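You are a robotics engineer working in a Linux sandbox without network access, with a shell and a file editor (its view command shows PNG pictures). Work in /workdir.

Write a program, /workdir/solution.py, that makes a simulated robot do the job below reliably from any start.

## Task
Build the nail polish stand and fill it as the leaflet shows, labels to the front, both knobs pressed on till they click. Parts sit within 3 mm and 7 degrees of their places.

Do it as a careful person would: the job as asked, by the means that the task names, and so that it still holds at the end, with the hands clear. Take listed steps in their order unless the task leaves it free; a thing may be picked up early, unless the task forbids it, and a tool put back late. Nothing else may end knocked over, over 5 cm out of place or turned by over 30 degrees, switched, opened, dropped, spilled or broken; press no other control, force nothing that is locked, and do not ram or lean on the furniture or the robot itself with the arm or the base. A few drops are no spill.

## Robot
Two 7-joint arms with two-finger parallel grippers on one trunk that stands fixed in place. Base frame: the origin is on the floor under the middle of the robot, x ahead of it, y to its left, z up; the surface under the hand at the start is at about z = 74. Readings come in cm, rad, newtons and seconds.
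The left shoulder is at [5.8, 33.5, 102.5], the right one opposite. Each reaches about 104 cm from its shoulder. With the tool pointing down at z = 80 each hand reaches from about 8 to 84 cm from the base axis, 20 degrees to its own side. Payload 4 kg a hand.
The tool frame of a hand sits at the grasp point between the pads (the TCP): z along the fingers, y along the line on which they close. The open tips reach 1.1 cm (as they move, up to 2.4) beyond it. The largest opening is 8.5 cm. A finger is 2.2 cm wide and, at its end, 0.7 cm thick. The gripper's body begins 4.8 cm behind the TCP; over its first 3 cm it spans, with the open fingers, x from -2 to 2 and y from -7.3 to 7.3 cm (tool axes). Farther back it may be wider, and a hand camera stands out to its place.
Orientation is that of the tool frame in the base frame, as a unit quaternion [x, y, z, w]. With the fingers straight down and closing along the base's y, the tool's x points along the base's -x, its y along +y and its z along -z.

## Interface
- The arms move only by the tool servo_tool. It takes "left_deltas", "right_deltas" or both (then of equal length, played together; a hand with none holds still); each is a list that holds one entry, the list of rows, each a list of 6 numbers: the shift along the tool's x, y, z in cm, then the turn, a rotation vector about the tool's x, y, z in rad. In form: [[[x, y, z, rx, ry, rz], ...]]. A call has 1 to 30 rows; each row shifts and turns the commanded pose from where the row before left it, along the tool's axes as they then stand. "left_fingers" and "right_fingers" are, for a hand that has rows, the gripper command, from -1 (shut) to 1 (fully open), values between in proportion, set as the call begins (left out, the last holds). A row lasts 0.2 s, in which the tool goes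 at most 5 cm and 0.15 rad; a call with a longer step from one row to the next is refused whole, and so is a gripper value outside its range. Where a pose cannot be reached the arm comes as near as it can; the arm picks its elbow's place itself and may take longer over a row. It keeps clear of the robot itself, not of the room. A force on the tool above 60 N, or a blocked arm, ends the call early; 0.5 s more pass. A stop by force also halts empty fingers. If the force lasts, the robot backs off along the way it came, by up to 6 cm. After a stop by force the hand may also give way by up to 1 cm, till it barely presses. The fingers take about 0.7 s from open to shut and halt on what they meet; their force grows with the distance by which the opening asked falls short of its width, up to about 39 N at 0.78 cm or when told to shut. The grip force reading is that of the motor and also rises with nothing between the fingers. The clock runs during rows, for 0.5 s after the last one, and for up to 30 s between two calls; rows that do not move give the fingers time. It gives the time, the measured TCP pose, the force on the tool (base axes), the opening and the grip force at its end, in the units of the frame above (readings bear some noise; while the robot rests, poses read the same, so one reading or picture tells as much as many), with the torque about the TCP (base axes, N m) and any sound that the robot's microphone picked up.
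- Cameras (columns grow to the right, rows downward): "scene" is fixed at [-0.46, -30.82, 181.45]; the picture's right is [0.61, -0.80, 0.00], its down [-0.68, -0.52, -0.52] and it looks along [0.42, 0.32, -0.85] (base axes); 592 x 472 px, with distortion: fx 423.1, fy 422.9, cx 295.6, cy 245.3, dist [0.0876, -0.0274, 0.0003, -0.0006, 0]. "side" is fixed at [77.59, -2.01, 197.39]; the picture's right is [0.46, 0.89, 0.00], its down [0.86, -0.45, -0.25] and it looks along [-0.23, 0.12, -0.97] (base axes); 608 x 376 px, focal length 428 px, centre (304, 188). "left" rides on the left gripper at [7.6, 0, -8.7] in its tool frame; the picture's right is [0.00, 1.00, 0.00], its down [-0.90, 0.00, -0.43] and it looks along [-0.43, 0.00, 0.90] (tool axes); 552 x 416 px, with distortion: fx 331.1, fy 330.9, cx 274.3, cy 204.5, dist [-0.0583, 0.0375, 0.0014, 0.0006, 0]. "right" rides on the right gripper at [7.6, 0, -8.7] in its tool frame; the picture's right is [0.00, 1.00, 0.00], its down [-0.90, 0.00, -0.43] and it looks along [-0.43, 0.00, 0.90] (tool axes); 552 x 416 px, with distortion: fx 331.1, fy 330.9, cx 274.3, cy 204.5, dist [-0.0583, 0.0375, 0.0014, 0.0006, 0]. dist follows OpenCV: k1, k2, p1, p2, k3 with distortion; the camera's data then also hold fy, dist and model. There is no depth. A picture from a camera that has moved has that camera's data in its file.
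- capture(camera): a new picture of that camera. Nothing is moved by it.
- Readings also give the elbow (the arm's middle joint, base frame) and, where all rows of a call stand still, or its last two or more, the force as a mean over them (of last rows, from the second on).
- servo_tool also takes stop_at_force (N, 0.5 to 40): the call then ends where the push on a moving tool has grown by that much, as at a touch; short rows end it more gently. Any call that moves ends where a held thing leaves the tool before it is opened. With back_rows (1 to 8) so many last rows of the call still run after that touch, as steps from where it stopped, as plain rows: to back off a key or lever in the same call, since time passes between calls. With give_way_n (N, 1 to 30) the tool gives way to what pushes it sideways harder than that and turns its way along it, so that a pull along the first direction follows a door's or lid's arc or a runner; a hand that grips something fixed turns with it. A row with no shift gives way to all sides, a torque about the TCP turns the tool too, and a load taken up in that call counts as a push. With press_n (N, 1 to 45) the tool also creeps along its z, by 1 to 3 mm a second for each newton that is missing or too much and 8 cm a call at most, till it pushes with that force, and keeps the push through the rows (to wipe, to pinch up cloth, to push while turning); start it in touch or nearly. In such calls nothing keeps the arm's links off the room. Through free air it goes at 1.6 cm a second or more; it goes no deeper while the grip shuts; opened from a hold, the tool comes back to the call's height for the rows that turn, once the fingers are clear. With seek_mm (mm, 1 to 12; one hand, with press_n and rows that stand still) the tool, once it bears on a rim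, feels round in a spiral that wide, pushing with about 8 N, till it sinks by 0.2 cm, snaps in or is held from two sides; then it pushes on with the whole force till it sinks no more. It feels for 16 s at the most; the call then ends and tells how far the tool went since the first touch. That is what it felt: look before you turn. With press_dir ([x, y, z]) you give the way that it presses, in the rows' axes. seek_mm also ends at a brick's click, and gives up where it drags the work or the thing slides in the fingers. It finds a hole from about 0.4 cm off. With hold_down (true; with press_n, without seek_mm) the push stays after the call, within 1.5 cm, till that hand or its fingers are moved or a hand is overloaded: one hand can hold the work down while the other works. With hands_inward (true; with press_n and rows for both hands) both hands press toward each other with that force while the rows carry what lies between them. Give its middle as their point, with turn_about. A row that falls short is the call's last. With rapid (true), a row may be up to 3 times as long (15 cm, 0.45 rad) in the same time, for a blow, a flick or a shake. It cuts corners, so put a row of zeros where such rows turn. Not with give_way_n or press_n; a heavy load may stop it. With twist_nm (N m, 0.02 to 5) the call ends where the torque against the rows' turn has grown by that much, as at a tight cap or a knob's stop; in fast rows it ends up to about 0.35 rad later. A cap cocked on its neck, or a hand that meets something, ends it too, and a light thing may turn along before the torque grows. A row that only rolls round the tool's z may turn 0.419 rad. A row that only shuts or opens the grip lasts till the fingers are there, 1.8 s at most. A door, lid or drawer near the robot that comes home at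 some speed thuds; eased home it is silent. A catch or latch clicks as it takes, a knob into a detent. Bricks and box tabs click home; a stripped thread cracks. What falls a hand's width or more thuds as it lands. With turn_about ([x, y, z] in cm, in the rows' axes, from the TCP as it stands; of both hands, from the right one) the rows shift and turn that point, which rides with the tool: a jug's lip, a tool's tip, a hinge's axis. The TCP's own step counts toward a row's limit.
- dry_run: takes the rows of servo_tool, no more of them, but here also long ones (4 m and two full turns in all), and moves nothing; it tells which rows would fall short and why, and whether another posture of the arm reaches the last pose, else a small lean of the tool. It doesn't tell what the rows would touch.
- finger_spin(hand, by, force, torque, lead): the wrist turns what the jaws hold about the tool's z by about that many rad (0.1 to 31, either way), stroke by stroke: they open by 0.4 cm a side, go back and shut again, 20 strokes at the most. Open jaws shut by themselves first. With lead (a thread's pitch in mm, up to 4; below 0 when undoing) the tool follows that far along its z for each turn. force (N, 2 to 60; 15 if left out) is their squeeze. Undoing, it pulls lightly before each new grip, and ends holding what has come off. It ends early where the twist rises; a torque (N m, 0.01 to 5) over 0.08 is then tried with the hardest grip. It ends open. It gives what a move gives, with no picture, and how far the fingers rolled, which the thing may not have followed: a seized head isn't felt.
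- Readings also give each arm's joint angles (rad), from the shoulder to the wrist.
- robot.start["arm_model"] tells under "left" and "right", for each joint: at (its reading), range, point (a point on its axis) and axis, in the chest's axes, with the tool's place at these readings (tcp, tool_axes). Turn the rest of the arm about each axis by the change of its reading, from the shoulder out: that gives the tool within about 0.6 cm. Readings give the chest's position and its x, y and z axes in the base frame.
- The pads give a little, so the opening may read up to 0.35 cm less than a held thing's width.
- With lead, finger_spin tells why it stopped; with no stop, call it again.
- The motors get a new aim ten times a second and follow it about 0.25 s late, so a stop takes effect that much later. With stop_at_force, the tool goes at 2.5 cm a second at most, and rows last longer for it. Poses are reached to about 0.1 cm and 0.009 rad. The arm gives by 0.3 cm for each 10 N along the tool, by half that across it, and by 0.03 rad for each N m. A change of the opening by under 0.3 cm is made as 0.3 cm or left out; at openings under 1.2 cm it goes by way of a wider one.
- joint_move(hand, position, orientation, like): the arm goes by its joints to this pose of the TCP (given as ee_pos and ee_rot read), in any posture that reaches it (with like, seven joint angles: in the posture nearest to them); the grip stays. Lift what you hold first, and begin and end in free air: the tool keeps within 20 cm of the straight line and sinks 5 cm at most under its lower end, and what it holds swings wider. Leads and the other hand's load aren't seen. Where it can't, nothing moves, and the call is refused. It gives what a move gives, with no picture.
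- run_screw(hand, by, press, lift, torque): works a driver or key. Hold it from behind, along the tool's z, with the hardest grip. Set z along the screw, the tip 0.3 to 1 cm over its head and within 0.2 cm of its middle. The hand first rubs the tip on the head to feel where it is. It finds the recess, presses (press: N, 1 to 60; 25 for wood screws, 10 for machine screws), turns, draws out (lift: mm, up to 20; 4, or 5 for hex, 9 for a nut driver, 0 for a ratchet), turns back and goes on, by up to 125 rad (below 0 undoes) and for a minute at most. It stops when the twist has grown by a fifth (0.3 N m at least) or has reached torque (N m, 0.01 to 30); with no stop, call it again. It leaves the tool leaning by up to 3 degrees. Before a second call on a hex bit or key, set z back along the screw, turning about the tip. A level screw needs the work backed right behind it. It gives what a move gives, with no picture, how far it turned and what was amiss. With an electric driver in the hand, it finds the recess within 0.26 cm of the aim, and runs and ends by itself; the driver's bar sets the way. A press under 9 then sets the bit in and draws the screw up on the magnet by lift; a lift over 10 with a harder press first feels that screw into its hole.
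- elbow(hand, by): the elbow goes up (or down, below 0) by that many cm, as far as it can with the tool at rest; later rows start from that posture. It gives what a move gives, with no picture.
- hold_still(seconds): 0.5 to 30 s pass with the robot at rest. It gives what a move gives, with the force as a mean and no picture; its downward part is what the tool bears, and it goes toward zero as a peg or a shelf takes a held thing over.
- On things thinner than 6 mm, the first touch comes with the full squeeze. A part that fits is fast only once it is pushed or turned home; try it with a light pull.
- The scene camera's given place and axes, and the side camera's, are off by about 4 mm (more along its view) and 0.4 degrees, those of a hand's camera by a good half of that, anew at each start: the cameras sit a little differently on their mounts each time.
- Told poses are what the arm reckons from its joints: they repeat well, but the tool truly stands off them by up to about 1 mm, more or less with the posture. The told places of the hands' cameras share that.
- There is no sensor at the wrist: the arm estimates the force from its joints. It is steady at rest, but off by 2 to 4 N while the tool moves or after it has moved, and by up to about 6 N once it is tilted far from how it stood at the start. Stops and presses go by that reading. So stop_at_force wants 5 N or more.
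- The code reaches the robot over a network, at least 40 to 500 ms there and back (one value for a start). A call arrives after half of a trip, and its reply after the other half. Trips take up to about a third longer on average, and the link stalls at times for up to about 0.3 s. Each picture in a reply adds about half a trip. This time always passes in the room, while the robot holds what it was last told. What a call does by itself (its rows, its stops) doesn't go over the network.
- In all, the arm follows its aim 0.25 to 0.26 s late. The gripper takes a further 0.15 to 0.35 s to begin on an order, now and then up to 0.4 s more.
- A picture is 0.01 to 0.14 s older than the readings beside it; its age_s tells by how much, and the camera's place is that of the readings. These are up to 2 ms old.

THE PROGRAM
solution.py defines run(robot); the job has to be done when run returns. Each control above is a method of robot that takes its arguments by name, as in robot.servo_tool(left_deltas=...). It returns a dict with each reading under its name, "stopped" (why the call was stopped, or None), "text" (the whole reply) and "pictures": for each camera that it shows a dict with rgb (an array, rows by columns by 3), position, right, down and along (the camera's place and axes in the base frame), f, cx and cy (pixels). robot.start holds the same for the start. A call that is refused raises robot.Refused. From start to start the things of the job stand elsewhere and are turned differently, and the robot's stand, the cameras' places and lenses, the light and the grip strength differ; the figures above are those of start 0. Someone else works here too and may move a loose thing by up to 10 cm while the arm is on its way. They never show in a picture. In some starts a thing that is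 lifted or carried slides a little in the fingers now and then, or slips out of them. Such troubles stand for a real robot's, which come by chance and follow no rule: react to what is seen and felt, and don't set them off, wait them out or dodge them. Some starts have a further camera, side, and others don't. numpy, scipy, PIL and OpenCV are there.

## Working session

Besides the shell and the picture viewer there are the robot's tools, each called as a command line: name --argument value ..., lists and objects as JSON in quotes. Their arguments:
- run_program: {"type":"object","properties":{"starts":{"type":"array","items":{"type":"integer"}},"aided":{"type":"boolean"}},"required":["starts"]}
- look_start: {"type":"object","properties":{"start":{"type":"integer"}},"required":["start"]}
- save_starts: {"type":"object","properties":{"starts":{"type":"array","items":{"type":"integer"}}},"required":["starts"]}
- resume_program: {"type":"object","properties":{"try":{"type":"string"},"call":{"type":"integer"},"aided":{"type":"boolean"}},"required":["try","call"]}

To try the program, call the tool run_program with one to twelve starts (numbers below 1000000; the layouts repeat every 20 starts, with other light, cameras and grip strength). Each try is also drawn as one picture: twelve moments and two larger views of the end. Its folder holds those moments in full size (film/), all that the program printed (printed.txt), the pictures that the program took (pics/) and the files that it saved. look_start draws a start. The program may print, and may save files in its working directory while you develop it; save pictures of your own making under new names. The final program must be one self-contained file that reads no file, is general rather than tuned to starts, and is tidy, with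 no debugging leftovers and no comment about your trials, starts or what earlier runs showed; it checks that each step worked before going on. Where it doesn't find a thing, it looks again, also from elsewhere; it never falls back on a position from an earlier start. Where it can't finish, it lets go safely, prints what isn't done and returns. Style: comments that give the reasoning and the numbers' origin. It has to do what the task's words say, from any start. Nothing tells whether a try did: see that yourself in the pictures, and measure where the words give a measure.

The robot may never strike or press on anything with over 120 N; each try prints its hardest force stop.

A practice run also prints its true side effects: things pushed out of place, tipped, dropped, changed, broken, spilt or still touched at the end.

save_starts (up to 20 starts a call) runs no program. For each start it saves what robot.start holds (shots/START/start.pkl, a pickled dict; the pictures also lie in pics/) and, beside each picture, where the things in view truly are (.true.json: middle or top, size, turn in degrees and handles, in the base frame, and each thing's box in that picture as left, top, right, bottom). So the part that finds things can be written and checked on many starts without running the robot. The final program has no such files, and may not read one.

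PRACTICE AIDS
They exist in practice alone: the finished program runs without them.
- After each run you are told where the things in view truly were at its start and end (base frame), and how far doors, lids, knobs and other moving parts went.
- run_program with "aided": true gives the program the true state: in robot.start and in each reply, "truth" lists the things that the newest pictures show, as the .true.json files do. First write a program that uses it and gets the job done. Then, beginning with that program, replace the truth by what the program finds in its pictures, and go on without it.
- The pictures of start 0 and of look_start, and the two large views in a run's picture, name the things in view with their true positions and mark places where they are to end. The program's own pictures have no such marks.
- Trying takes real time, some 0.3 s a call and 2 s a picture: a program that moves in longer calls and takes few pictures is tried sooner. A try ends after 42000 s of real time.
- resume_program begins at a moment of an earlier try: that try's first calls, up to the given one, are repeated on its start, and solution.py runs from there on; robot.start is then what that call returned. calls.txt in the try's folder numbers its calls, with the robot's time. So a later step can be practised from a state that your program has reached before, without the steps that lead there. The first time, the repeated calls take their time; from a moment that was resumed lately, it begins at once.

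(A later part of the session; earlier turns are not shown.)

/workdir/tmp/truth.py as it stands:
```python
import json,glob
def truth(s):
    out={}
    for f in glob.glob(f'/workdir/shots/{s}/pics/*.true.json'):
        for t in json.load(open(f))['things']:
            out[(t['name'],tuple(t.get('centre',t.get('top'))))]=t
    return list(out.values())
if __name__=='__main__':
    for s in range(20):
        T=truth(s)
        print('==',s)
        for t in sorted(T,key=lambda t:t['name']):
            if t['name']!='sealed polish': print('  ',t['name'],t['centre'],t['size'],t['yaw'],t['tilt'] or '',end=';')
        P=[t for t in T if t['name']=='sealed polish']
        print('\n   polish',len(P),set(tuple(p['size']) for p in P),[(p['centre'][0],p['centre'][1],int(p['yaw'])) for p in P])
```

View /workdir/tmp/a.png

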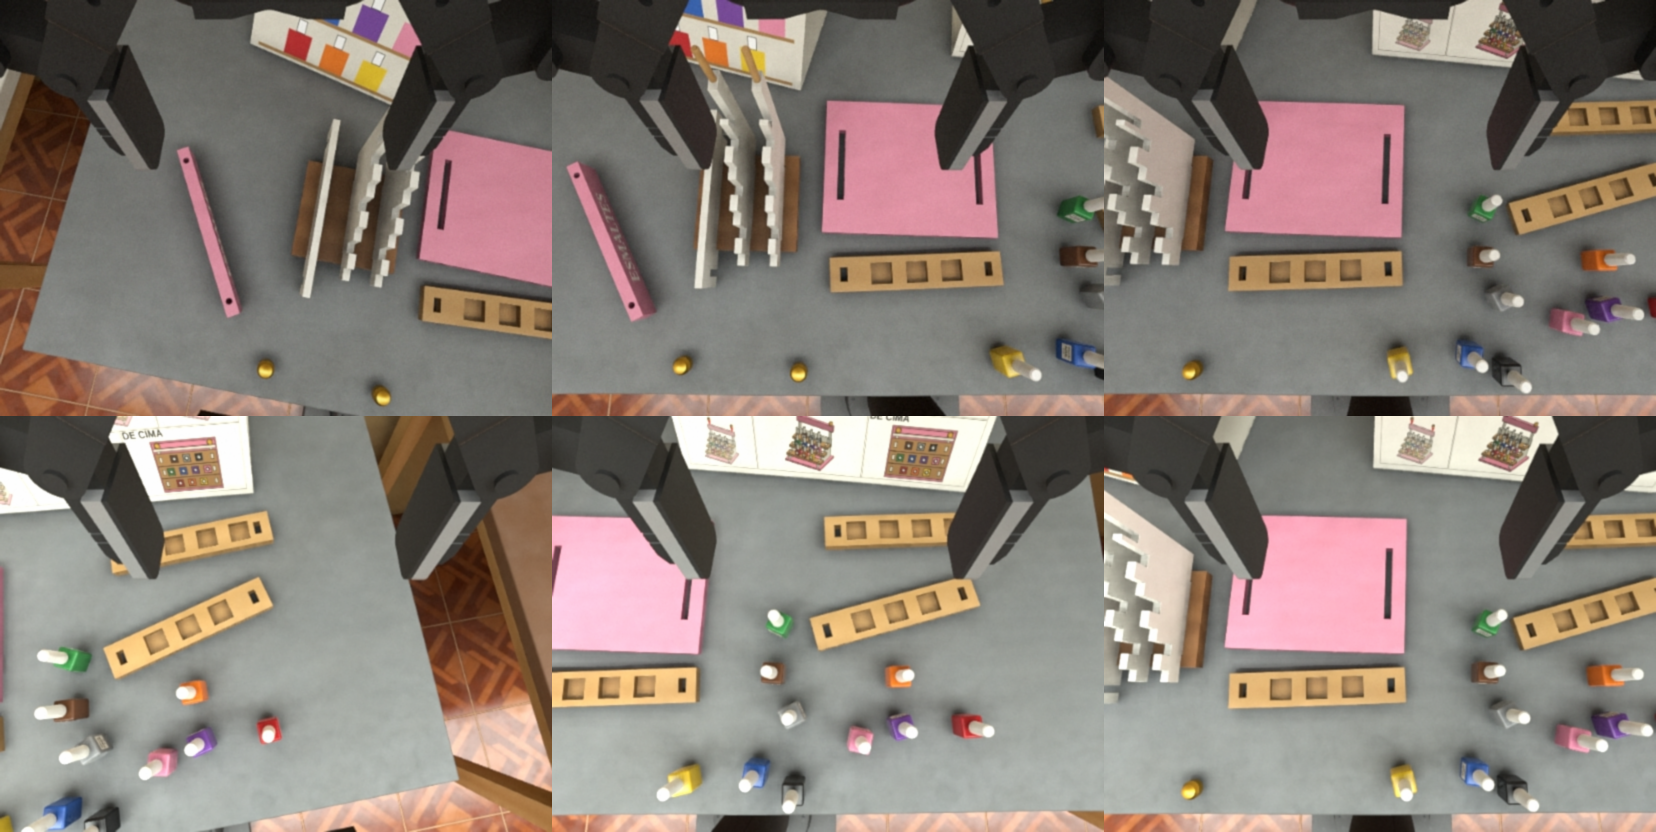

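```bash
cd /workdir && ls -R src dev && cat src/10_geom.py
```

```text
dev:
e1.py
e2.py
e3.py
e4.py
e5.py
mont.py
off.py
rect.py
xlib.py

src:
10_geom.py
20_vision.py
30_arm.py
"""Builds the nail polish stand and fills it as the leaflet shows.

Lengths are in cm, angles in rad, poses are 4 x 4 matrices in the base frame.
"""
import itertools

import cv2
import numpy as np
from scipy.spatial.transform import Rotation

DEG = np.pi / 180
X, Y, Z = np.eye(3)
TABLE = 74.0


# ---------------------------------------------------------------- poses

def shift(*by):
    pose = np.eye(4)
    pose[:3, 3] = np.ravel(by)
    return pose


def turn(vector):
    pose = np.eye(4)
    pose[:3, :3] = cv2.Rodrigues(np.asarray(vector, float))[0]
    return pose


def inv(pose):
    out = np.eye(4)
    out[:3, :3] = pose[:3, :3].T
    out[:3, 3] = -pose[:3, 3] @ pose[:3, :3]
    return out


def apply(pose, points):
    return np.asarray(points, float) @ pose[:3, :3].T + pose[:3, 3]


def step_pose(step):
    """The pose for a shift and a rotation vector, as in a servo row."""
    return shift(step[:3]) @ turn(step[3:])


def step_between(a, b):
    """The shift and rotation vector, in a's axes, that lead from a to b."""
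    d = inv(a) @ b
    return np.r_[d[:3, 3], Rotation.from_matrix(d[:3, :3]).as_rotvec()]


def wrap(angle, period=2 * np.pi):
    return (angle + period / 2) % period - period / 2


def yaw_of(pose):
    return np.arctan2(pose[1, 0], pose[0, 0])


def norm(vectors):
    return np.linalg.norm(vectors, axis=-1)


def unit(vectors):
    return vectors / (norm(vectors)[..., None] + 1e-12)


def grid(*axes):
    return np.stack(np.meshgrid(*axes, indexing="ij"), -1).reshape(-1, len(axes))


def span(half, step):
    """Values from about -half to half, zero among them."""
    n = int(round(half / step))
    return np.arange(-n, n + 1) * step


# ---------------------------------------------------------------- shapes

def box(x, y, z):
    """A box as [low corner, high corner]; a single number is a half width."""
    return np.array([(-a, a) if np.isscalar(a) else sorted(a) for a in (x, y, z)], float).T


def around(middle, width):
    return middle - width / 2, middle + width / 2


def lathe(profile, x=0.0, y=0.0):
    """The corner points of a convex body turned from (radius, height) pairs."""
    a = np.arange(32) * np.pi / 16
    return np.vstack([np.c_[x + r * np.cos(a), y + r * np.sin(a), np.full(32, z)]
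                      for r, z in profile])


def skin(boxes, gap=0.8):
    """Points on the boxes' faces, at most gap apart."""
    points = []
    for low, high in boxes:
        p = grid(*[np.linspace(a, b, int(np.ceil((b - a) / gap)) + 1) for a, b in zip(low, high)])
        points.append(p[((p == low) | (p == high)).any(1)])
    return np.vstack(points)


class Shape:
    """A rigid part: blocks less cuts, with convex round bodies and drilled holes."""

    EDGE_GAP = 0.25

    def __init__(self, name, blocks=(), cuts=(), rounds=(), holes=()):
        self.name, self.rounds = name, rounds
        self.boxes, edges = [], [np.empty((0, 6))]
        if blocks:
            planes = [np.unique(np.array([*blocks, *cuts])[:, :, k].round(4)) for k in range(3)]
            middles = grid(*[(p[1:] + p[:-1]) / 2 for p in planes])
            solid = np.zeros(len(middles), bool)
            for group, filled in (blocks, True), (cuts, False):
                for low, high in group:
                    solid[((middles > low) & (middles < high)).all(1)] = filled
            solid = solid.reshape([len(p) - 1 for p in planes])
            edges += self._edges(solid, planes)
            self.boxes = self._merge(solid, planes)
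        for x, y, z, radius in holes:
            rim = lathe([(radius, z)], x, y)[::2]
            edges.append(np.c_[rim, np.cross(Z, rim - (x, y, z)) * np.pi / 8])
        self.edges = np.vstack(edges)
        self.flat_boxes = np.reshape(self.boxes, (-1, 2, 3))
        self.boxes = np.array(self.boxes + [[r.min(0), r.max(0)] for r in rounds])
        self.skin = skin(self.boxes)
        self.low, self.high = self.skin.min(0), self.skin.max(0)
        self.middle = (self.low + self.high) / 2
        self.radius = norm(self.high - self.middle)

    def _edges(self, solid, planes):
        """Short pieces (middle, run) of the outer edges: where one of four cells is solid."""
        pieces = []
        for k in range(3):
            i, j = [a for a in range(3) if a != k]
            s = np.pad(solid.transpose(i, j, k), 1).astype(int)
            outer = (s[1:, 1:] + s[:-1, 1:] + s[1:, :-1] + s[:-1, :-1] == 1).astype(int)
            change = np.diff(outer, axis=2)
            for (a, b, first), (_, _, last) in zip(np.argwhere(change > 0), np.argwhere(change < 0)):
                # Corners are rounded off by blur, so the last millimetre is left out.
                low, high = planes[k][first] + 0.1, planes[k][last] - 0.1
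                n = max(1, int(round((high - low) / self.EDGE_GAP)))
                piece = np.zeros((n, 6))
                piece[:, i], piece[:, j], piece[:, 3 + k] = planes[i][a], planes[j][b], (high - low) / n
                piece[:, k] = low + (np.arange(n) + 0.5) * (high - low) / n
                pieces.append(piece)
        return pieces

    @staticmethod
    def _merge(solid, planes):
        """A few large boxes that cover the solid cells."""
        boxes, left = [], solid.copy()
        while left.any():
            low = np.argwhere(left)[0]
            high = low + 1
            for k in range(3):
                while high[k] < solid.shape[k]:
                    wider = high + np.eye(3, dtype=int)[k]
                    if not solid[tuple(map(slice, low, wider))].all():
                        break
                    high = wider
            left[tuple(map(slice, low, high))] = False
            boxes.append([[planes[k][end[k]] for k in range(3)] for end in (low, high)])
        return boxes


# The kit, measured in close pictures of the hand cameras. In every part's frame x runs
# across the stand, y toward its back and z up from the part's underside. Boards are 0.9
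# thick, and every slot and hole is 0.06 wider than what goes into it.
BOARD = 0.9
PLAY = 0.06
SIDE_X = 9.5                    # the sides' middle planes
HALF_LENGTH = 11.3              # of tiers, rail and header
PITCH = 4.6                     # of the wells and of the steps
STEP_Y = (-6.2, -1.6, 3.0)      # the steps' middles, front to back
STEP_Z = (3.2, 6.2, 9.2)
PEG_HEIGHT = 1.7                # each step has a peg for its tier
TONGUE = 1.0                    # under a side, for the base's slot
RAIL_Y, NOTCH_FLOOR, NOTCH_LIP = 6.35, 11.1, 13.2
DOWEL_Y, POST_TOP, DOWEL_TOP = 7.85, 17.1, 21.4
WELL, WELL_FLOOR = 2.76, 0.5
ENDS = (-SIDE_X, SIDE_X)


def well_places(count):
    return (np.arange(count) - (count - 1) / 2) * PITCH


def tier_shape(name, wells):
    return Shape(name, [box(HALF_LENGTH, 2.2, (0, 1.4))],
                 [box(around(x, BOARD + PLAY), 0.9 + PLAY / 2, (0, 1.4)) for x in ENDS]
                 + [box(around(x, WELL), WELL / 2, (WELL_FLOOR, 1.4)) for x in well_places(wells)])


def side_shape():
    t = BOARD / 2
    blocks = [box(t, 5.0, (0, TONGUE)), box(t, (5.3, 8.9), (TONGUE, NOTCH_LIP)),
              box(t, (RAIL_Y, 8.9), (TONGUE, POST_TOP))]
    for y, z in zip(STEP_Y, STEP_Z):
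        blocks += [box(t, around(y, PITCH), (TONGUE, z)), box(t, around(y, 1.8), (z, z + PEG_HEIGHT))]
    notch = box(t, around(RAIL_Y, BOARD + PLAY), (NOTCH_FLOOR, POST_TOP))
    dowel = lathe([(0.35, POST_TOP), (0.35, DOWEL_TOP - 0.15), (0.22, DOWEL_TOP)], 0, DOWEL_Y)
    return Shape("side", blocks, [notch], [dowel])


def bottle_shape():
    corner = lathe([(0.2 * np.cos(a), 0.2 * np.sin(a)) for a in span(90, 30) * DEG])[::2]
    body = np.vstack([corner + c for c in grid((-1.1, 1.1), (-1.1, 1.1), (0.2, 3.4))])
    return Shape("bottle", rounds=[body, lathe([(0.78, 3.9), (0.66, 7.45), (0.52, 7.6)])])


def card_shape(name, width, height):
    """A printed card folded to a tent: its face, and the room under it as stacked boxes."""
    face = grid((-width / 2, width / 2), (0, height), (0,)) @ turn(60 * DEG * X)[:3, :3].T
    shape = Shape(name, rounds=[face])
    shape.boxes = np.array([box(width / 2, (a * height / 2, height - a * height / 2),
                                np.array([a, a + 0.05]) * face[:, 2].max())
                            for a in np.arange(0, 1, 0.05)])
    return shape


BASE = Shape("base", [box(11.8, 9.5, (0, 1.2))],
             [box(around(x, BOARD + PLAY), 5.0 + PLAY / 2, (0, 1.2)) for x in ENDS])
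SIDE = side_shape()
TIER3 = tier_shape("three-well tier", 3)
TIER4 = tier_shape("four-well tier", 4)
RAIL = Shape("back rail", [box(HALF_LENGTH, BOARD / 2, (0, 5.0))],
             [box(around(x, BOARD + PLAY), BOARD / 2, (0, 2.5)) for x in ENDS])
HEADER = Shape("header", [box(HALF_LENGTH, 0.8, (0, 3.4))],
               holes=[(x, 0, z, 0.38) for x in ENDS for z in (0, 3.4)])
KNOB = Shape("knob", rounds=[lathe([(0.8, 0), (1.1, 0.5), (1.1, 1.2), (0.8, 1.75), (0.0, 2.0)])])
BOTTLE = bottle_shape()
RACK = Shape("rack", [box(6.5, 6.5, (0, 1.6))])
CARDS = card_shape("leaflet", 42.0, 30.0), card_shape("colour card", 26.0, 22.0)


def tip_reach(opening):
    """How far the tips lie beyond the TCP: they swing on 5.7 cm links, 1.1 when open."""
    return np.sqrt(5.7 ** 2 - (opening / 2 - 0.55) ** 2) - 3.28


def finger_boxes(opening):
    """Tip, pad, knuckle and the slanting links of both fingers, in the tool frame."""
    y, tip = opening / 2, tip_reach(opening)
    elbow = 6.4 + 0.22 * y
    one = [box(1.1, (y, y + 0.7), (tip - 0.7, tip)),
           box(1.1, (y, y + 1.3), (tip - 3.7, tip - 0.7)),
           box(1.9, (y, y + 1.6), (tip - 4.1, tip - 3.5))]
    for i in range(4):
        one.append(box(2.0, (y * (1 - i / 4), y + 3.0 + (elbow - y - 3.0) * (i + 1) / 4),
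                       (tip - 5.1 - i, tip - 4.1 - i)))
    return np.concatenate([one, np.sort(np.array(one) * (1, -1, 1), axis=1)])


# The rest of the hand, as the other hand's camera shows it: body, flange and wrist, the
# hand camera with its stalk, a box opposite to it, and the wrist's own camera housing.
PALM = skin([box(2.0, 7.3, (-10.0, -4.8)), box(3.8, 3.8, (-24.0, -10.0)),
             box((6.3, 10.2), 1.6, (-11.4, -8.0)), box((3.8, 7.5), 0.6, (-12.6, -10.0)),
             box((-5.8, -2.8), 2.0, (-11.9, -7.9)), box((3.8, 8.4), 4.7, (-17.2, -13.5))])


class Thing:
    """A part in the room. Its pose is relative to its parent: the base, a hand or nothing."""

    def __init__(self, shape, pose, colour=None):
        self.shape, self.pose, self.colour = shape, pose, colour
        self.parent = None

    def __str__(self):
        return f"{self.colour} {self.shape.name}" if self.colour else self.shape.name

    def world(self, view=None):
        """The pose in the base frame; of a held thing, as of the view's picture."""
        return self.pose if self.parent is None else self.parent.world(view) @ self.pose

    def middle(self):
        return apply(self.world(), self.shape.middle)
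```

```bash
cd /workdir && cat src/20_vision.py src/30_arm.py dev/e5.py dev/off.py
```

```text
# ---------------------------------------------------------------- pictures

# A hand camera's right, down and along as columns, in the tool's axes.
CAMERA_AXES = turn(-np.arcsin(0.4303) * Y) @ turn(90 * DEG * Z)


class Correction:
    """A small unknown pose: how a camera sits on its mount, or a tool off its told pose."""

    def __init__(self):
        self.pose = np.eye(4)


def sample(image, pixels):
    """The image's values at pixels of any shape, interpolated."""
    flat = np.zeros((-(-pixels[..., 0].size // 512) * 512 + 512, 2), np.float32)
    flat[:pixels[..., 0].size] = pixels.reshape(-1, 2)
    values = cv2.remap(image, flat.reshape(-1, 512, 2), None, cv2.INTER_LINEAR,
                       borderMode=cv2.BORDER_REPLICATE)
    values = values.reshape(len(flat), -1)[:pixels[..., 0].size]
    return values.reshape(pixels.shape[:-1] + image.shape[2:])


def rays_hit(points, eye, boxes, grow):
    """Which of the lines from the points to the eye pass through a box."""
    slope = 1 / (eye - points + 1e-9)
    near, far = 0.0, 1.0
    for k in range(3):
        a = (boxes[:, 0, k, None] - grow - points[:, k]) * slope[:, k]
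        b = (boxes[:, 1, k, None] + grow - points[:, k]) * slope[:, k]
        near, far = np.maximum(near, np.minimum(a, b)), np.minimum(far, np.maximum(a, b))
    return (near < far).any(0)


class View:
    """One picture, with its camera and the hands' poses at that moment."""

    def __init__(self, picture, name, mount, tools, openings):
        self.name, self.mount, self.sway = name, mount, Correction()
        self.tools, self.openings = dict(tools), openings
        self.rgb = cv2.GaussianBlur(np.asarray(picture["rgb"], np.float32), (0, 0), 0.6)
        self.size = np.array(self.rgb.shape[1::-1])
        self.focal = np.array([picture["f"], picture.get("fy", picture["f"])])
        self.centre = np.array([picture["cx"], picture["cy"]])
        self.dist = np.array(picture.get("dist", np.zeros(5)), float)
        axes = np.array([picture[k] for k in ("right", "down", "along")], float).T
        self.told = shift(picture["position"]) @ turn(Rotation.from_matrix(axes).as_rotvec())
        if name in tools:
            # The camera's axes are told with one digit more than the tool's.
            self.tools[name] = self.told @ CAMERA_AXES.T
            self.tools[name][:3, 3] = tools[name][:3, 3]

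    def camera(self):
        return self.told @ self.sway.pose @ self.mount.pose

    def project(self, points):
        q = apply(inv(self.camera()), points)
        depth = np.maximum(q[..., 2], 0.01)
        x, y = np.clip(q[..., 0] / depth, -1.6, 1.6), np.clip(q[..., 1] / depth, -1.6, 1.6)
        k1, k2, p1, p2, k3 = self.dist
        r = x * x + y * y
        radial = 1 + r * (k1 + r * (k2 + r * k3))
        return np.stack([x * radial + 2 * p1 * x * y + p2 * (r + 2 * x * x),
                         y * radial + 2 * p2 * x * y + p1 * (r + 2 * y * y)], -1) * self.focal + self.centre

    def on_level(self, pixels, z):
        """Where the pixels' rays meet the level z."""
        plain = (np.reshape(pixels, (-1, 1, 2)) - self.centre) / self.focal
        plain = cv2.undistortPoints(plain, np.eye(3), self.dist)[:, 0]
        camera = self.camera()
        rays = np.c_[plain, np.ones(len(plain))] @ camera[:3, :3].T
        return camera[:3, 3] + rays * (z - camera[2, 3]) / np.minimum(rays[:, 2:], -1e-3)

    def inside(self, pixels, border=4):
        return ((pixels >= border) & (pixels < self.size - 1 - border)).all(-1)

    def hidden(self, points, things=()):
        """Which points lie behind the fingers or behind one of the things."""
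        eye = self.camera()[:3, 3]
        screens = [(t.world(self), t.shape.boxes, 0.08) for t in things]
        if self.name in self.tools:
            screens.append((self.tools[self.name], finger_boxes(self.openings[self.name]), 0.2))
        out = np.zeros(len(points), bool)
        for pose, boxes, grow in screens:
            local, local_eye = apply(inv(pose), points), apply(inv(pose), eye)
            whole = np.array([[boxes[:, 0].min(0), boxes[:, 1].max(0)]])
            near = ~out & rays_hit(local, local_eye, whole, grow)
            if near.any():
                out[near] = rays_hit(local[near], local_eye, boxes, grow)
        return out

    def outline(self, thing, scene=()):
        """The thing's visible edges as short pieces (middle, run) in its own frame."""
        shape, pose = thing.shape, thing.world(self)
        eye = apply(inv(pose), self.camera()[:3, 3])
        pieces = shape.edges
        # Round bodies go from far to near, each covering the outlines behind it.
        for body in sorted(shape.rounds, key=lambda b: -norm(b.mean(0) - eye)):
            pixels = self.project(apply(pose, body)).astype(np.float32)
            hull = cv2.convexHull(pixels, returnPoints=False)[:, 0]
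            if len(hull) < 3:
                continue
            sides = unit(np.roll(pixels[hull], -1, 0) - pixels[hull])
            offset = self.project(apply(pose, pieces[:, :3]))[:, None] - pixels[hull]
            outside = (offset[..., 0] * sides[:, 1] - offset[..., 1] * sides[:, 0]).max(1) > 2
            loop = body[np.r_[hull, hull[0]]]
            along = np.r_[0, np.cumsum(norm(np.diff(loop, axis=0)))]
            marks = np.linspace(0, along[-1], int(along[-1] / 0.2) + 2)
            loop = np.stack([np.interp(marks, along, loop[:, k]) for k in range(3)], 1)
            pieces = np.vstack([pieces[outside], np.c_[(loop[1:] + loop[:-1]) / 2, np.diff(loop, axis=0)]])
        pieces = pieces[self.inside(self.project(apply(pose, pieces[:, :3])))]
        if len(shape.flat_boxes):
            start = pieces[:, :3] + 0.03 * unit(eye - pieces[:, :3])
            pieces = pieces[~rays_hit(start, eye, shape.flat_boxes, 1e-5)]
        return pieces[~self.hidden(apply(pose, pieces[:, :3]), [t for t in scene if t is not thing])]


# ---------------------------------------------------------------- fitting shapes to edges

FAINTEST_EDGE = 2.5     # grey levels a pixel; the cameras' grain stays below this


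class Match:
    """For each visible piece of a thing's outline, the picture's edges next to it."""

    def __init__(self, view, thing, scene, reach):
        self.view, self.thing = view, thing
        pieces = view.outline(thing, scene)
        pose = thing.world(view)
        self.points = pieces[:, :3]
        self.pixels = view.project(apply(pose, self.points))
        run = view.project(apply(pose, self.points + 0.1 * pieces[:, 3:])) - self.pixels
        along = unit(run)
        self.normal = along[:, ::-1] * (1, -1)
        # Pieces count by their length in the picture, up to the 5 px over which errors go together.
        self.weight = np.minimum(10 * norm(run) / 5, 1.0)
        # An edge with a parallel one within the blur, or in the shade on the table, reads off.
        apart = self.pixels[None].astype(np.float32) - self.pixels[:, None].astype(np.float32)
        i, j = np.nonzero((np.abs(apart) < 5).all(-1))
        off_line = norm(np.cross(self.points[j] - self.points[i], unit(pieces[i, 3:]))) > 0.25
        twin = (off_line & (np.abs((apart[i, j] * self.normal[i]).sum(1)) < 3.0)
                & (np.abs((along[i] * along[j]).sum(1)) > 0.9))
        self.weight[np.unique(i[twin])] *= 0.3
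        depth = norm(apply(pose, self.points) - view.camera()[:3, 3])
        self.weight[np.unique(i[twin & (depth[i] > depth[j] + 0.2)])] = 0
        self.weight[apply(pose, self.points)[:, 2] < TABLE + 0.3] *= 0.1

        offsets = span(reach + 1.5, 0.5)
        line = self.pixels[:, None] + offsets[:, None] * self.normal[:, None]
        colours = sum(sample(view.rgb, line + k * along[:, None]) for k in (-1.2, 0, 1.2)) / 3
        slope = norm(colours[:, 2:] - colours[:, :-2]) / np.sqrt(3)
        before, here, after = slope[:, :-2], slope[:, 1:-1], slope[:, 2:]
        peak = (here >= before) & (here > after) & (here > FAINTEST_EDGE)
        bend = np.minimum(before - 2 * here + after, -1e-6)
        self.edges = offsets[2:-2] + 0.25 * (before - after) / bend * peak
        self.strength = here * peak

    def misses(self, tolerance):
        """Each piece's distance from its likeliest edge (px), and the trust in that edge."""
        pixels = self.view.project(apply(self.thing.world(self.view), self.points))
        miss = self.edges - ((pixels - self.pixels) * self.normal).sum(1)[:, None]
        near = 1 / (1 + (miss / tolerance) ** 2)
        best = np.arange(len(miss)), np.argmax(np.sqrt(self.strength) * near, axis=1)
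        strength = self.strength[best]
        return miss[best], near[best] ** 2 * strength / (strength + 6)

    def found(self):
        """How much of the outline lies on edges."""
        miss, trust = self.misses(1.0)
        return self.weight[(np.abs(miss) < 1.0) & (trust > 0)].sum()


def fit(views, things, freedom, scene=(), reaches=(6, 3, 2)):
    """Moves the poses named in freedom till the things' outlines lie on the pictures' edges.

    freedom gives, for things and Corrections, the spread of their present pose as three
    shifts and three turns. Returns, for each thing, the share of its outline that was found.
    """
    column = {node: 6 * i for i, node in enumerate(freedom)}
    first = [node.pose for node in freedom]
    prior = 1 / np.maximum(np.concatenate([[]] + list(freedom.values())), 1e-5) ** 2
    for reach in reaches:
        matches = [Match(v, t, scene, reach) for v in views for t in things]
        matches = [m for m in matches if len(m.points)]
        for tolerance in np.array([0.7, 0.5, 0.35, 0.3]) * reach if freedom else ():
            system = np.diag(prior)
            pull = -prior * np.concatenate([step_between(a, n.pose) for a, n in zip(first, freedom)])
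            for m in matches:
                view, thing = m.view, m.thing
                miss, trust = m.misses(tolerance)
                points = apply(thing.world(view), m.points)
                moved = view.project(points + 0.01 * np.r_[np.zeros((1, 3)), np.eye(3)][:, None])
                gain = ((moved[1:] - moved[0]) * m.normal).sum(-1).T / 0.01
                chain = [(thing, thing.world(view), 1), (view.mount, view.camera(), -1),
                         (view.sway, view.camera(), -1)]
                if thing.parent in column:
                    chain.append((thing.parent, thing.parent.world(view), 1))
                slopes = np.zeros((len(points), len(prior)))
                for node, pose, sign in chain:
                    if node in column:
                        lever = np.cross(points - pose[:3, 3], gain)
                        slopes[:, column[node]:column[node] + 6] = sign * np.c_[gain @ pose[:3, :3],
                                                                                lever @ pose[:3, :3]]
                weight = m.weight * trust / max(0.3, tolerance / 2) ** 2
                system += slopes.T @ (slopes * weight[:, None])
                pull += slopes.T @ (miss * weight)
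            step = np.linalg.solve(system, pull)
            for node, at in column.items():
                node.pose = node.pose @ step_pose(step[at:at + 6])
    return [sum(m.found() for m in matches if m.thing is t)
            / (sum(m.weight.sum() for m in matches if m.thing is t) + 1) for t in things]


# ---------------------------------------------------------------- arms

STILL = [0.0] * 6


def tool_pose(point, heading, lean=0.0):
    """Fingers down, the camera looking toward heading; with lean, the tips point that way too."""
    return shift(point) @ turn(heading * Z) @ turn((np.pi - lean) * Y)


class Arm:
    def __init__(self, body, name):
        self.body, self.name = body, name
        self.sign = 1 if name == "left" else -1
        self.shoulder = np.array([5.8, 33.5 * self.sign, 102.5])
        self.aim = self.world()

    def read(self, what):
        return self.body.readings[f"{self.name}_{what}"]

    def world(self, view=None):
        if view is not None:
            return view.tools[self.name]
        return shift(self.read("ee_pos")) @ turn(Rotation.from_quat(self.read("ee_rot")).as_rotvec())


import pickle
class Body:
    def __init__(s,robot):
        s.robot=robot; s.readings=robot.start; s.arms={n:Arm(s,n) for n in('left','right')}; s.log=[]
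    def go(s,h,*goals):
        a=s.arms[h]; rows=[]
        for g in goals:
            st=step_between(a.aim,g); n=max(1,int(np.ceil(max(norm(st[:3])/4.5,norm(st[3:])/.14))))
            P=[shift((g-a.aim)[:3,3]*i/n)@a.aim@turn(st[3:]*i/n) for i in range(n+1)]
            rows+=[step_between(p,q).tolist() for p,q in zip(P,P[1:])]; a.aim=g
        rows+=[STILL]*2
        for i in range(0,len(rows),30):
            s.readings=s.robot.servo_tool(**{h+'_deltas':[rows[i:i+30]]})
            if s.readings['stopped']: print(s.readings['stopped'])
        e=step_between(a.aim,a.world())
        print(h,a.aim[:3,3].round(1),e.round(3),a.read('joint angles'),a.read('elbow'))
        if norm(e[:3])>.4 or norm(e[3:])>.02: print('OFF',s.readings['text'][-300:]); a.aim=a.world()
    def cap(s,c,tag):
        r=s.robot.capture(camera=c)
        s.log.append(dict(tag=tag,picture=r['pictures'][c],name=c,tools={n:a.world() for n,a in s.arms.items()},openings={n:a.read('grip_width') for n,a in s.arms.items()},q=s.readings.get(c+'_joint angles'),truth=r.get('truth')))
def run(robot):
    b=Body(robot)
    B=np.array([t for t in robot.start['truth'] if t['name']=='stand base'][0]['centre'])
    def look(h,t,dist,hd,lean):
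        T=tool_pose((0,0,0),hd,lean); return shift(t-apply(T,np.array([7.55,0,-8.7])+dist*np.array([-np.sin(14*DEG),0,np.cos(14*DEG)])))@T
    for h,sg in(('left',1),('right',-1)):
        a=b.arms[h]; b.go(h,shift(0,0,108-a.aim[2,3])@a.aim,tool_pose((42,40*sg,108),10*DEG*sg,-15*DEG))
    b.cap('scene','scene')
    for h,sg in(('left',1),('right',-1)):
        for y in(40,20,0):
            b.go(h,tool_pose((42,y*sg,108),(10 if y==40 else 0)*DEG*sg,-15*DEG)); b.cap(h,'survey')
        for hd,lean,dist in((0,0,33),(90,0,34),(180,0,33),(135,-15,35)):
            b.go(h,look(h,B,dist,hd*DEG*sg,lean*DEG)); b.cap(h,'cal')
        b.go(h,look(h,B,35,0,0),look(h,B,20,0,-10*DEG)); b.cap(h,'cal')
        b.go(h,look(h,B,25,0,15*DEG)); b.cap(h,'cal')
        b.go(h,look(h,B,40,0,0),tool_pose((42,40*sg,108),10*DEG*sg,-15*DEG))
    pickle.dump(b.log,open('log.pkl','wb'))
"offline helpers: exec the src modules, load logs, draw overlays"
import glob,pickle,sys,time,json
for f in sorted(glob.glob('/workdir/src/*.py')): exec(compile(open(f).read(),f,'exec'))
np.set_printoptions(precision=3,suppress=True,linewidth=200,sign=' ',floatmode='fixed')
sys.path.insert(0,'/workdir/tmp')
from truth import truth
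KIND={'stand base':BASE,'stepped side':SIDE,'back rail':RAIL,'header sign':HEADER,'three-well tier':TIER3,'four-well tier':TIER4,'sealed polish':BOTTLE}
def true_things(s):
    return [Thing(KIND[t['name']],shift(t['centre'])@turn(t['yaw']*DEG*Z)@shift(-KIND[t['name']].middle)) for t in truth(s%20)]
def load(f):
    mounts={n:Correction() for n in('left','right','scene','side')}; V=[]
    for l in pickle.load(open(f,'rb')):
        v=View(l['picture'],l['name'],mounts[l['name']],l['tools'],l['openings']); v.tag=l['tag']; v.q=l['q']; V.append(v)
    return V,mounts
def draw(v,things,scale=2,scene=None,flip=True,crop=None):
    im=cv2.resize(np.clip(v.rgb[...,::-1],0,255).astype(np.uint8),None,fx=scale,fy=scale,interpolation=cv2.INTER_CUBIC)
    for t in things:
        m=Match(v,t,things if scene is None else scene,2)
        if not len(m.points): continue
        miss,tr=m.misses(1.)
        for p,a,b,w in zip(m.pixels,miss,tr,m.weight):
            c=(255,128,0) if w==0 else (0,255,0) if abs(a)<.4 and b>0 else (0,255,255) if abs(a)<1 and b>0 else (0,0,255)
            q=np.round((p+.5)*scale-.5).astype(int); im[q[1]:q[1]+1+(scale>2),q[0]:q[0]+1+(scale>2)]=c
    im=np.ascontiguousarray(im[::-1,::-1]) if flip else im
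    if crop: im=im[int(crop[1]*scale):int(crop[3]*scale),int(crop[0]*scale):int(crop[2]*scale)]
    return im
def sheet(ims,cols,out='/workdir/tmp/a.png'):
    H=max(i.shape[0] for i in ims);W=max(i.shape[1] for i in ims)
    M=np.zeros((H*((len(ims)+cols-1)//cols),W*cols,3),np.uint8)
    for k,i in enumerate(ims): M[k//cols*H:k//cols*H+i.shape[0],k%cols*W:k%cols*W+i.shape[1]]=i
    cv2.imwrite(out,M)
def sv(a,b=None):
    s=step_between(np.eye(4),a) if b is None else step_between(a,b)
    return np.r_[s[:3],s[3:]/DEG]
```

View /workdir/start0/pics/000_scene.png

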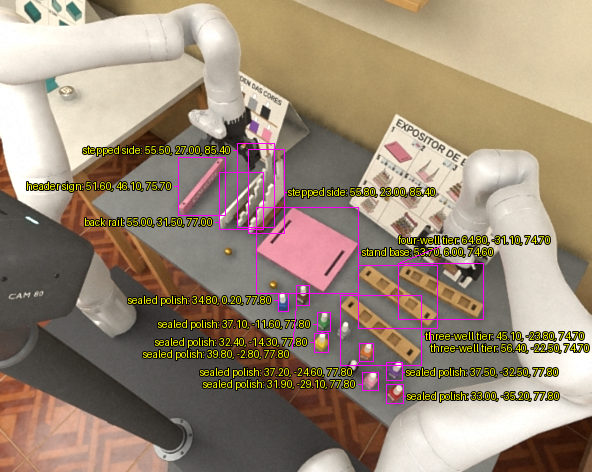

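look_start --start 3

```text
clock: 0.0
left_ee_pos: [37.46, -3.69, 108.32]
left_ee_rot: [0.0, 1.0, 0.0, 0.0]
left_force: [0.0, 0.0, 0.0]
left_moment: [0.0, 0.0, 0.0]
left_grip_width: 8.52
left_grasp_force: 0.1
left_joint angles: [0.852, 0.414, -0.012, 1.211, 0.005, 1.515, 2.278]
left_elbow: [17.6, 20.6, 140.99]
right_ee_pos: [45.51, -43.17, 104.15]
right_ee_rot: [0.0, 1.0, 0.0, 0.001]
right_force: [0.0, 0.0, 0.0]
right_moment: [0.0, 0.0, 0.0]
right_grip_width: 8.52
right_grasp_force: 0.1
right_joint angles: [0.585, 0.412, 1.22, 1.611, -0.391, 1.395, -2.463]
right_elbow: [20.99, -24.2, 140.79]
chest position: [-0.0, -0.0, 102.49]
chest axes: [[1.0, 0.0, 0.0], [0.0, 1.0, 0.0], [0.0, 0.0, 1.0]]
pictures: runs/008_start3/pics/000_scene.png, runs/008_start3/pics/000_right.png, runs/008_start3/pics/000_left.png, runs/008_start3/pics/000_side.png
```

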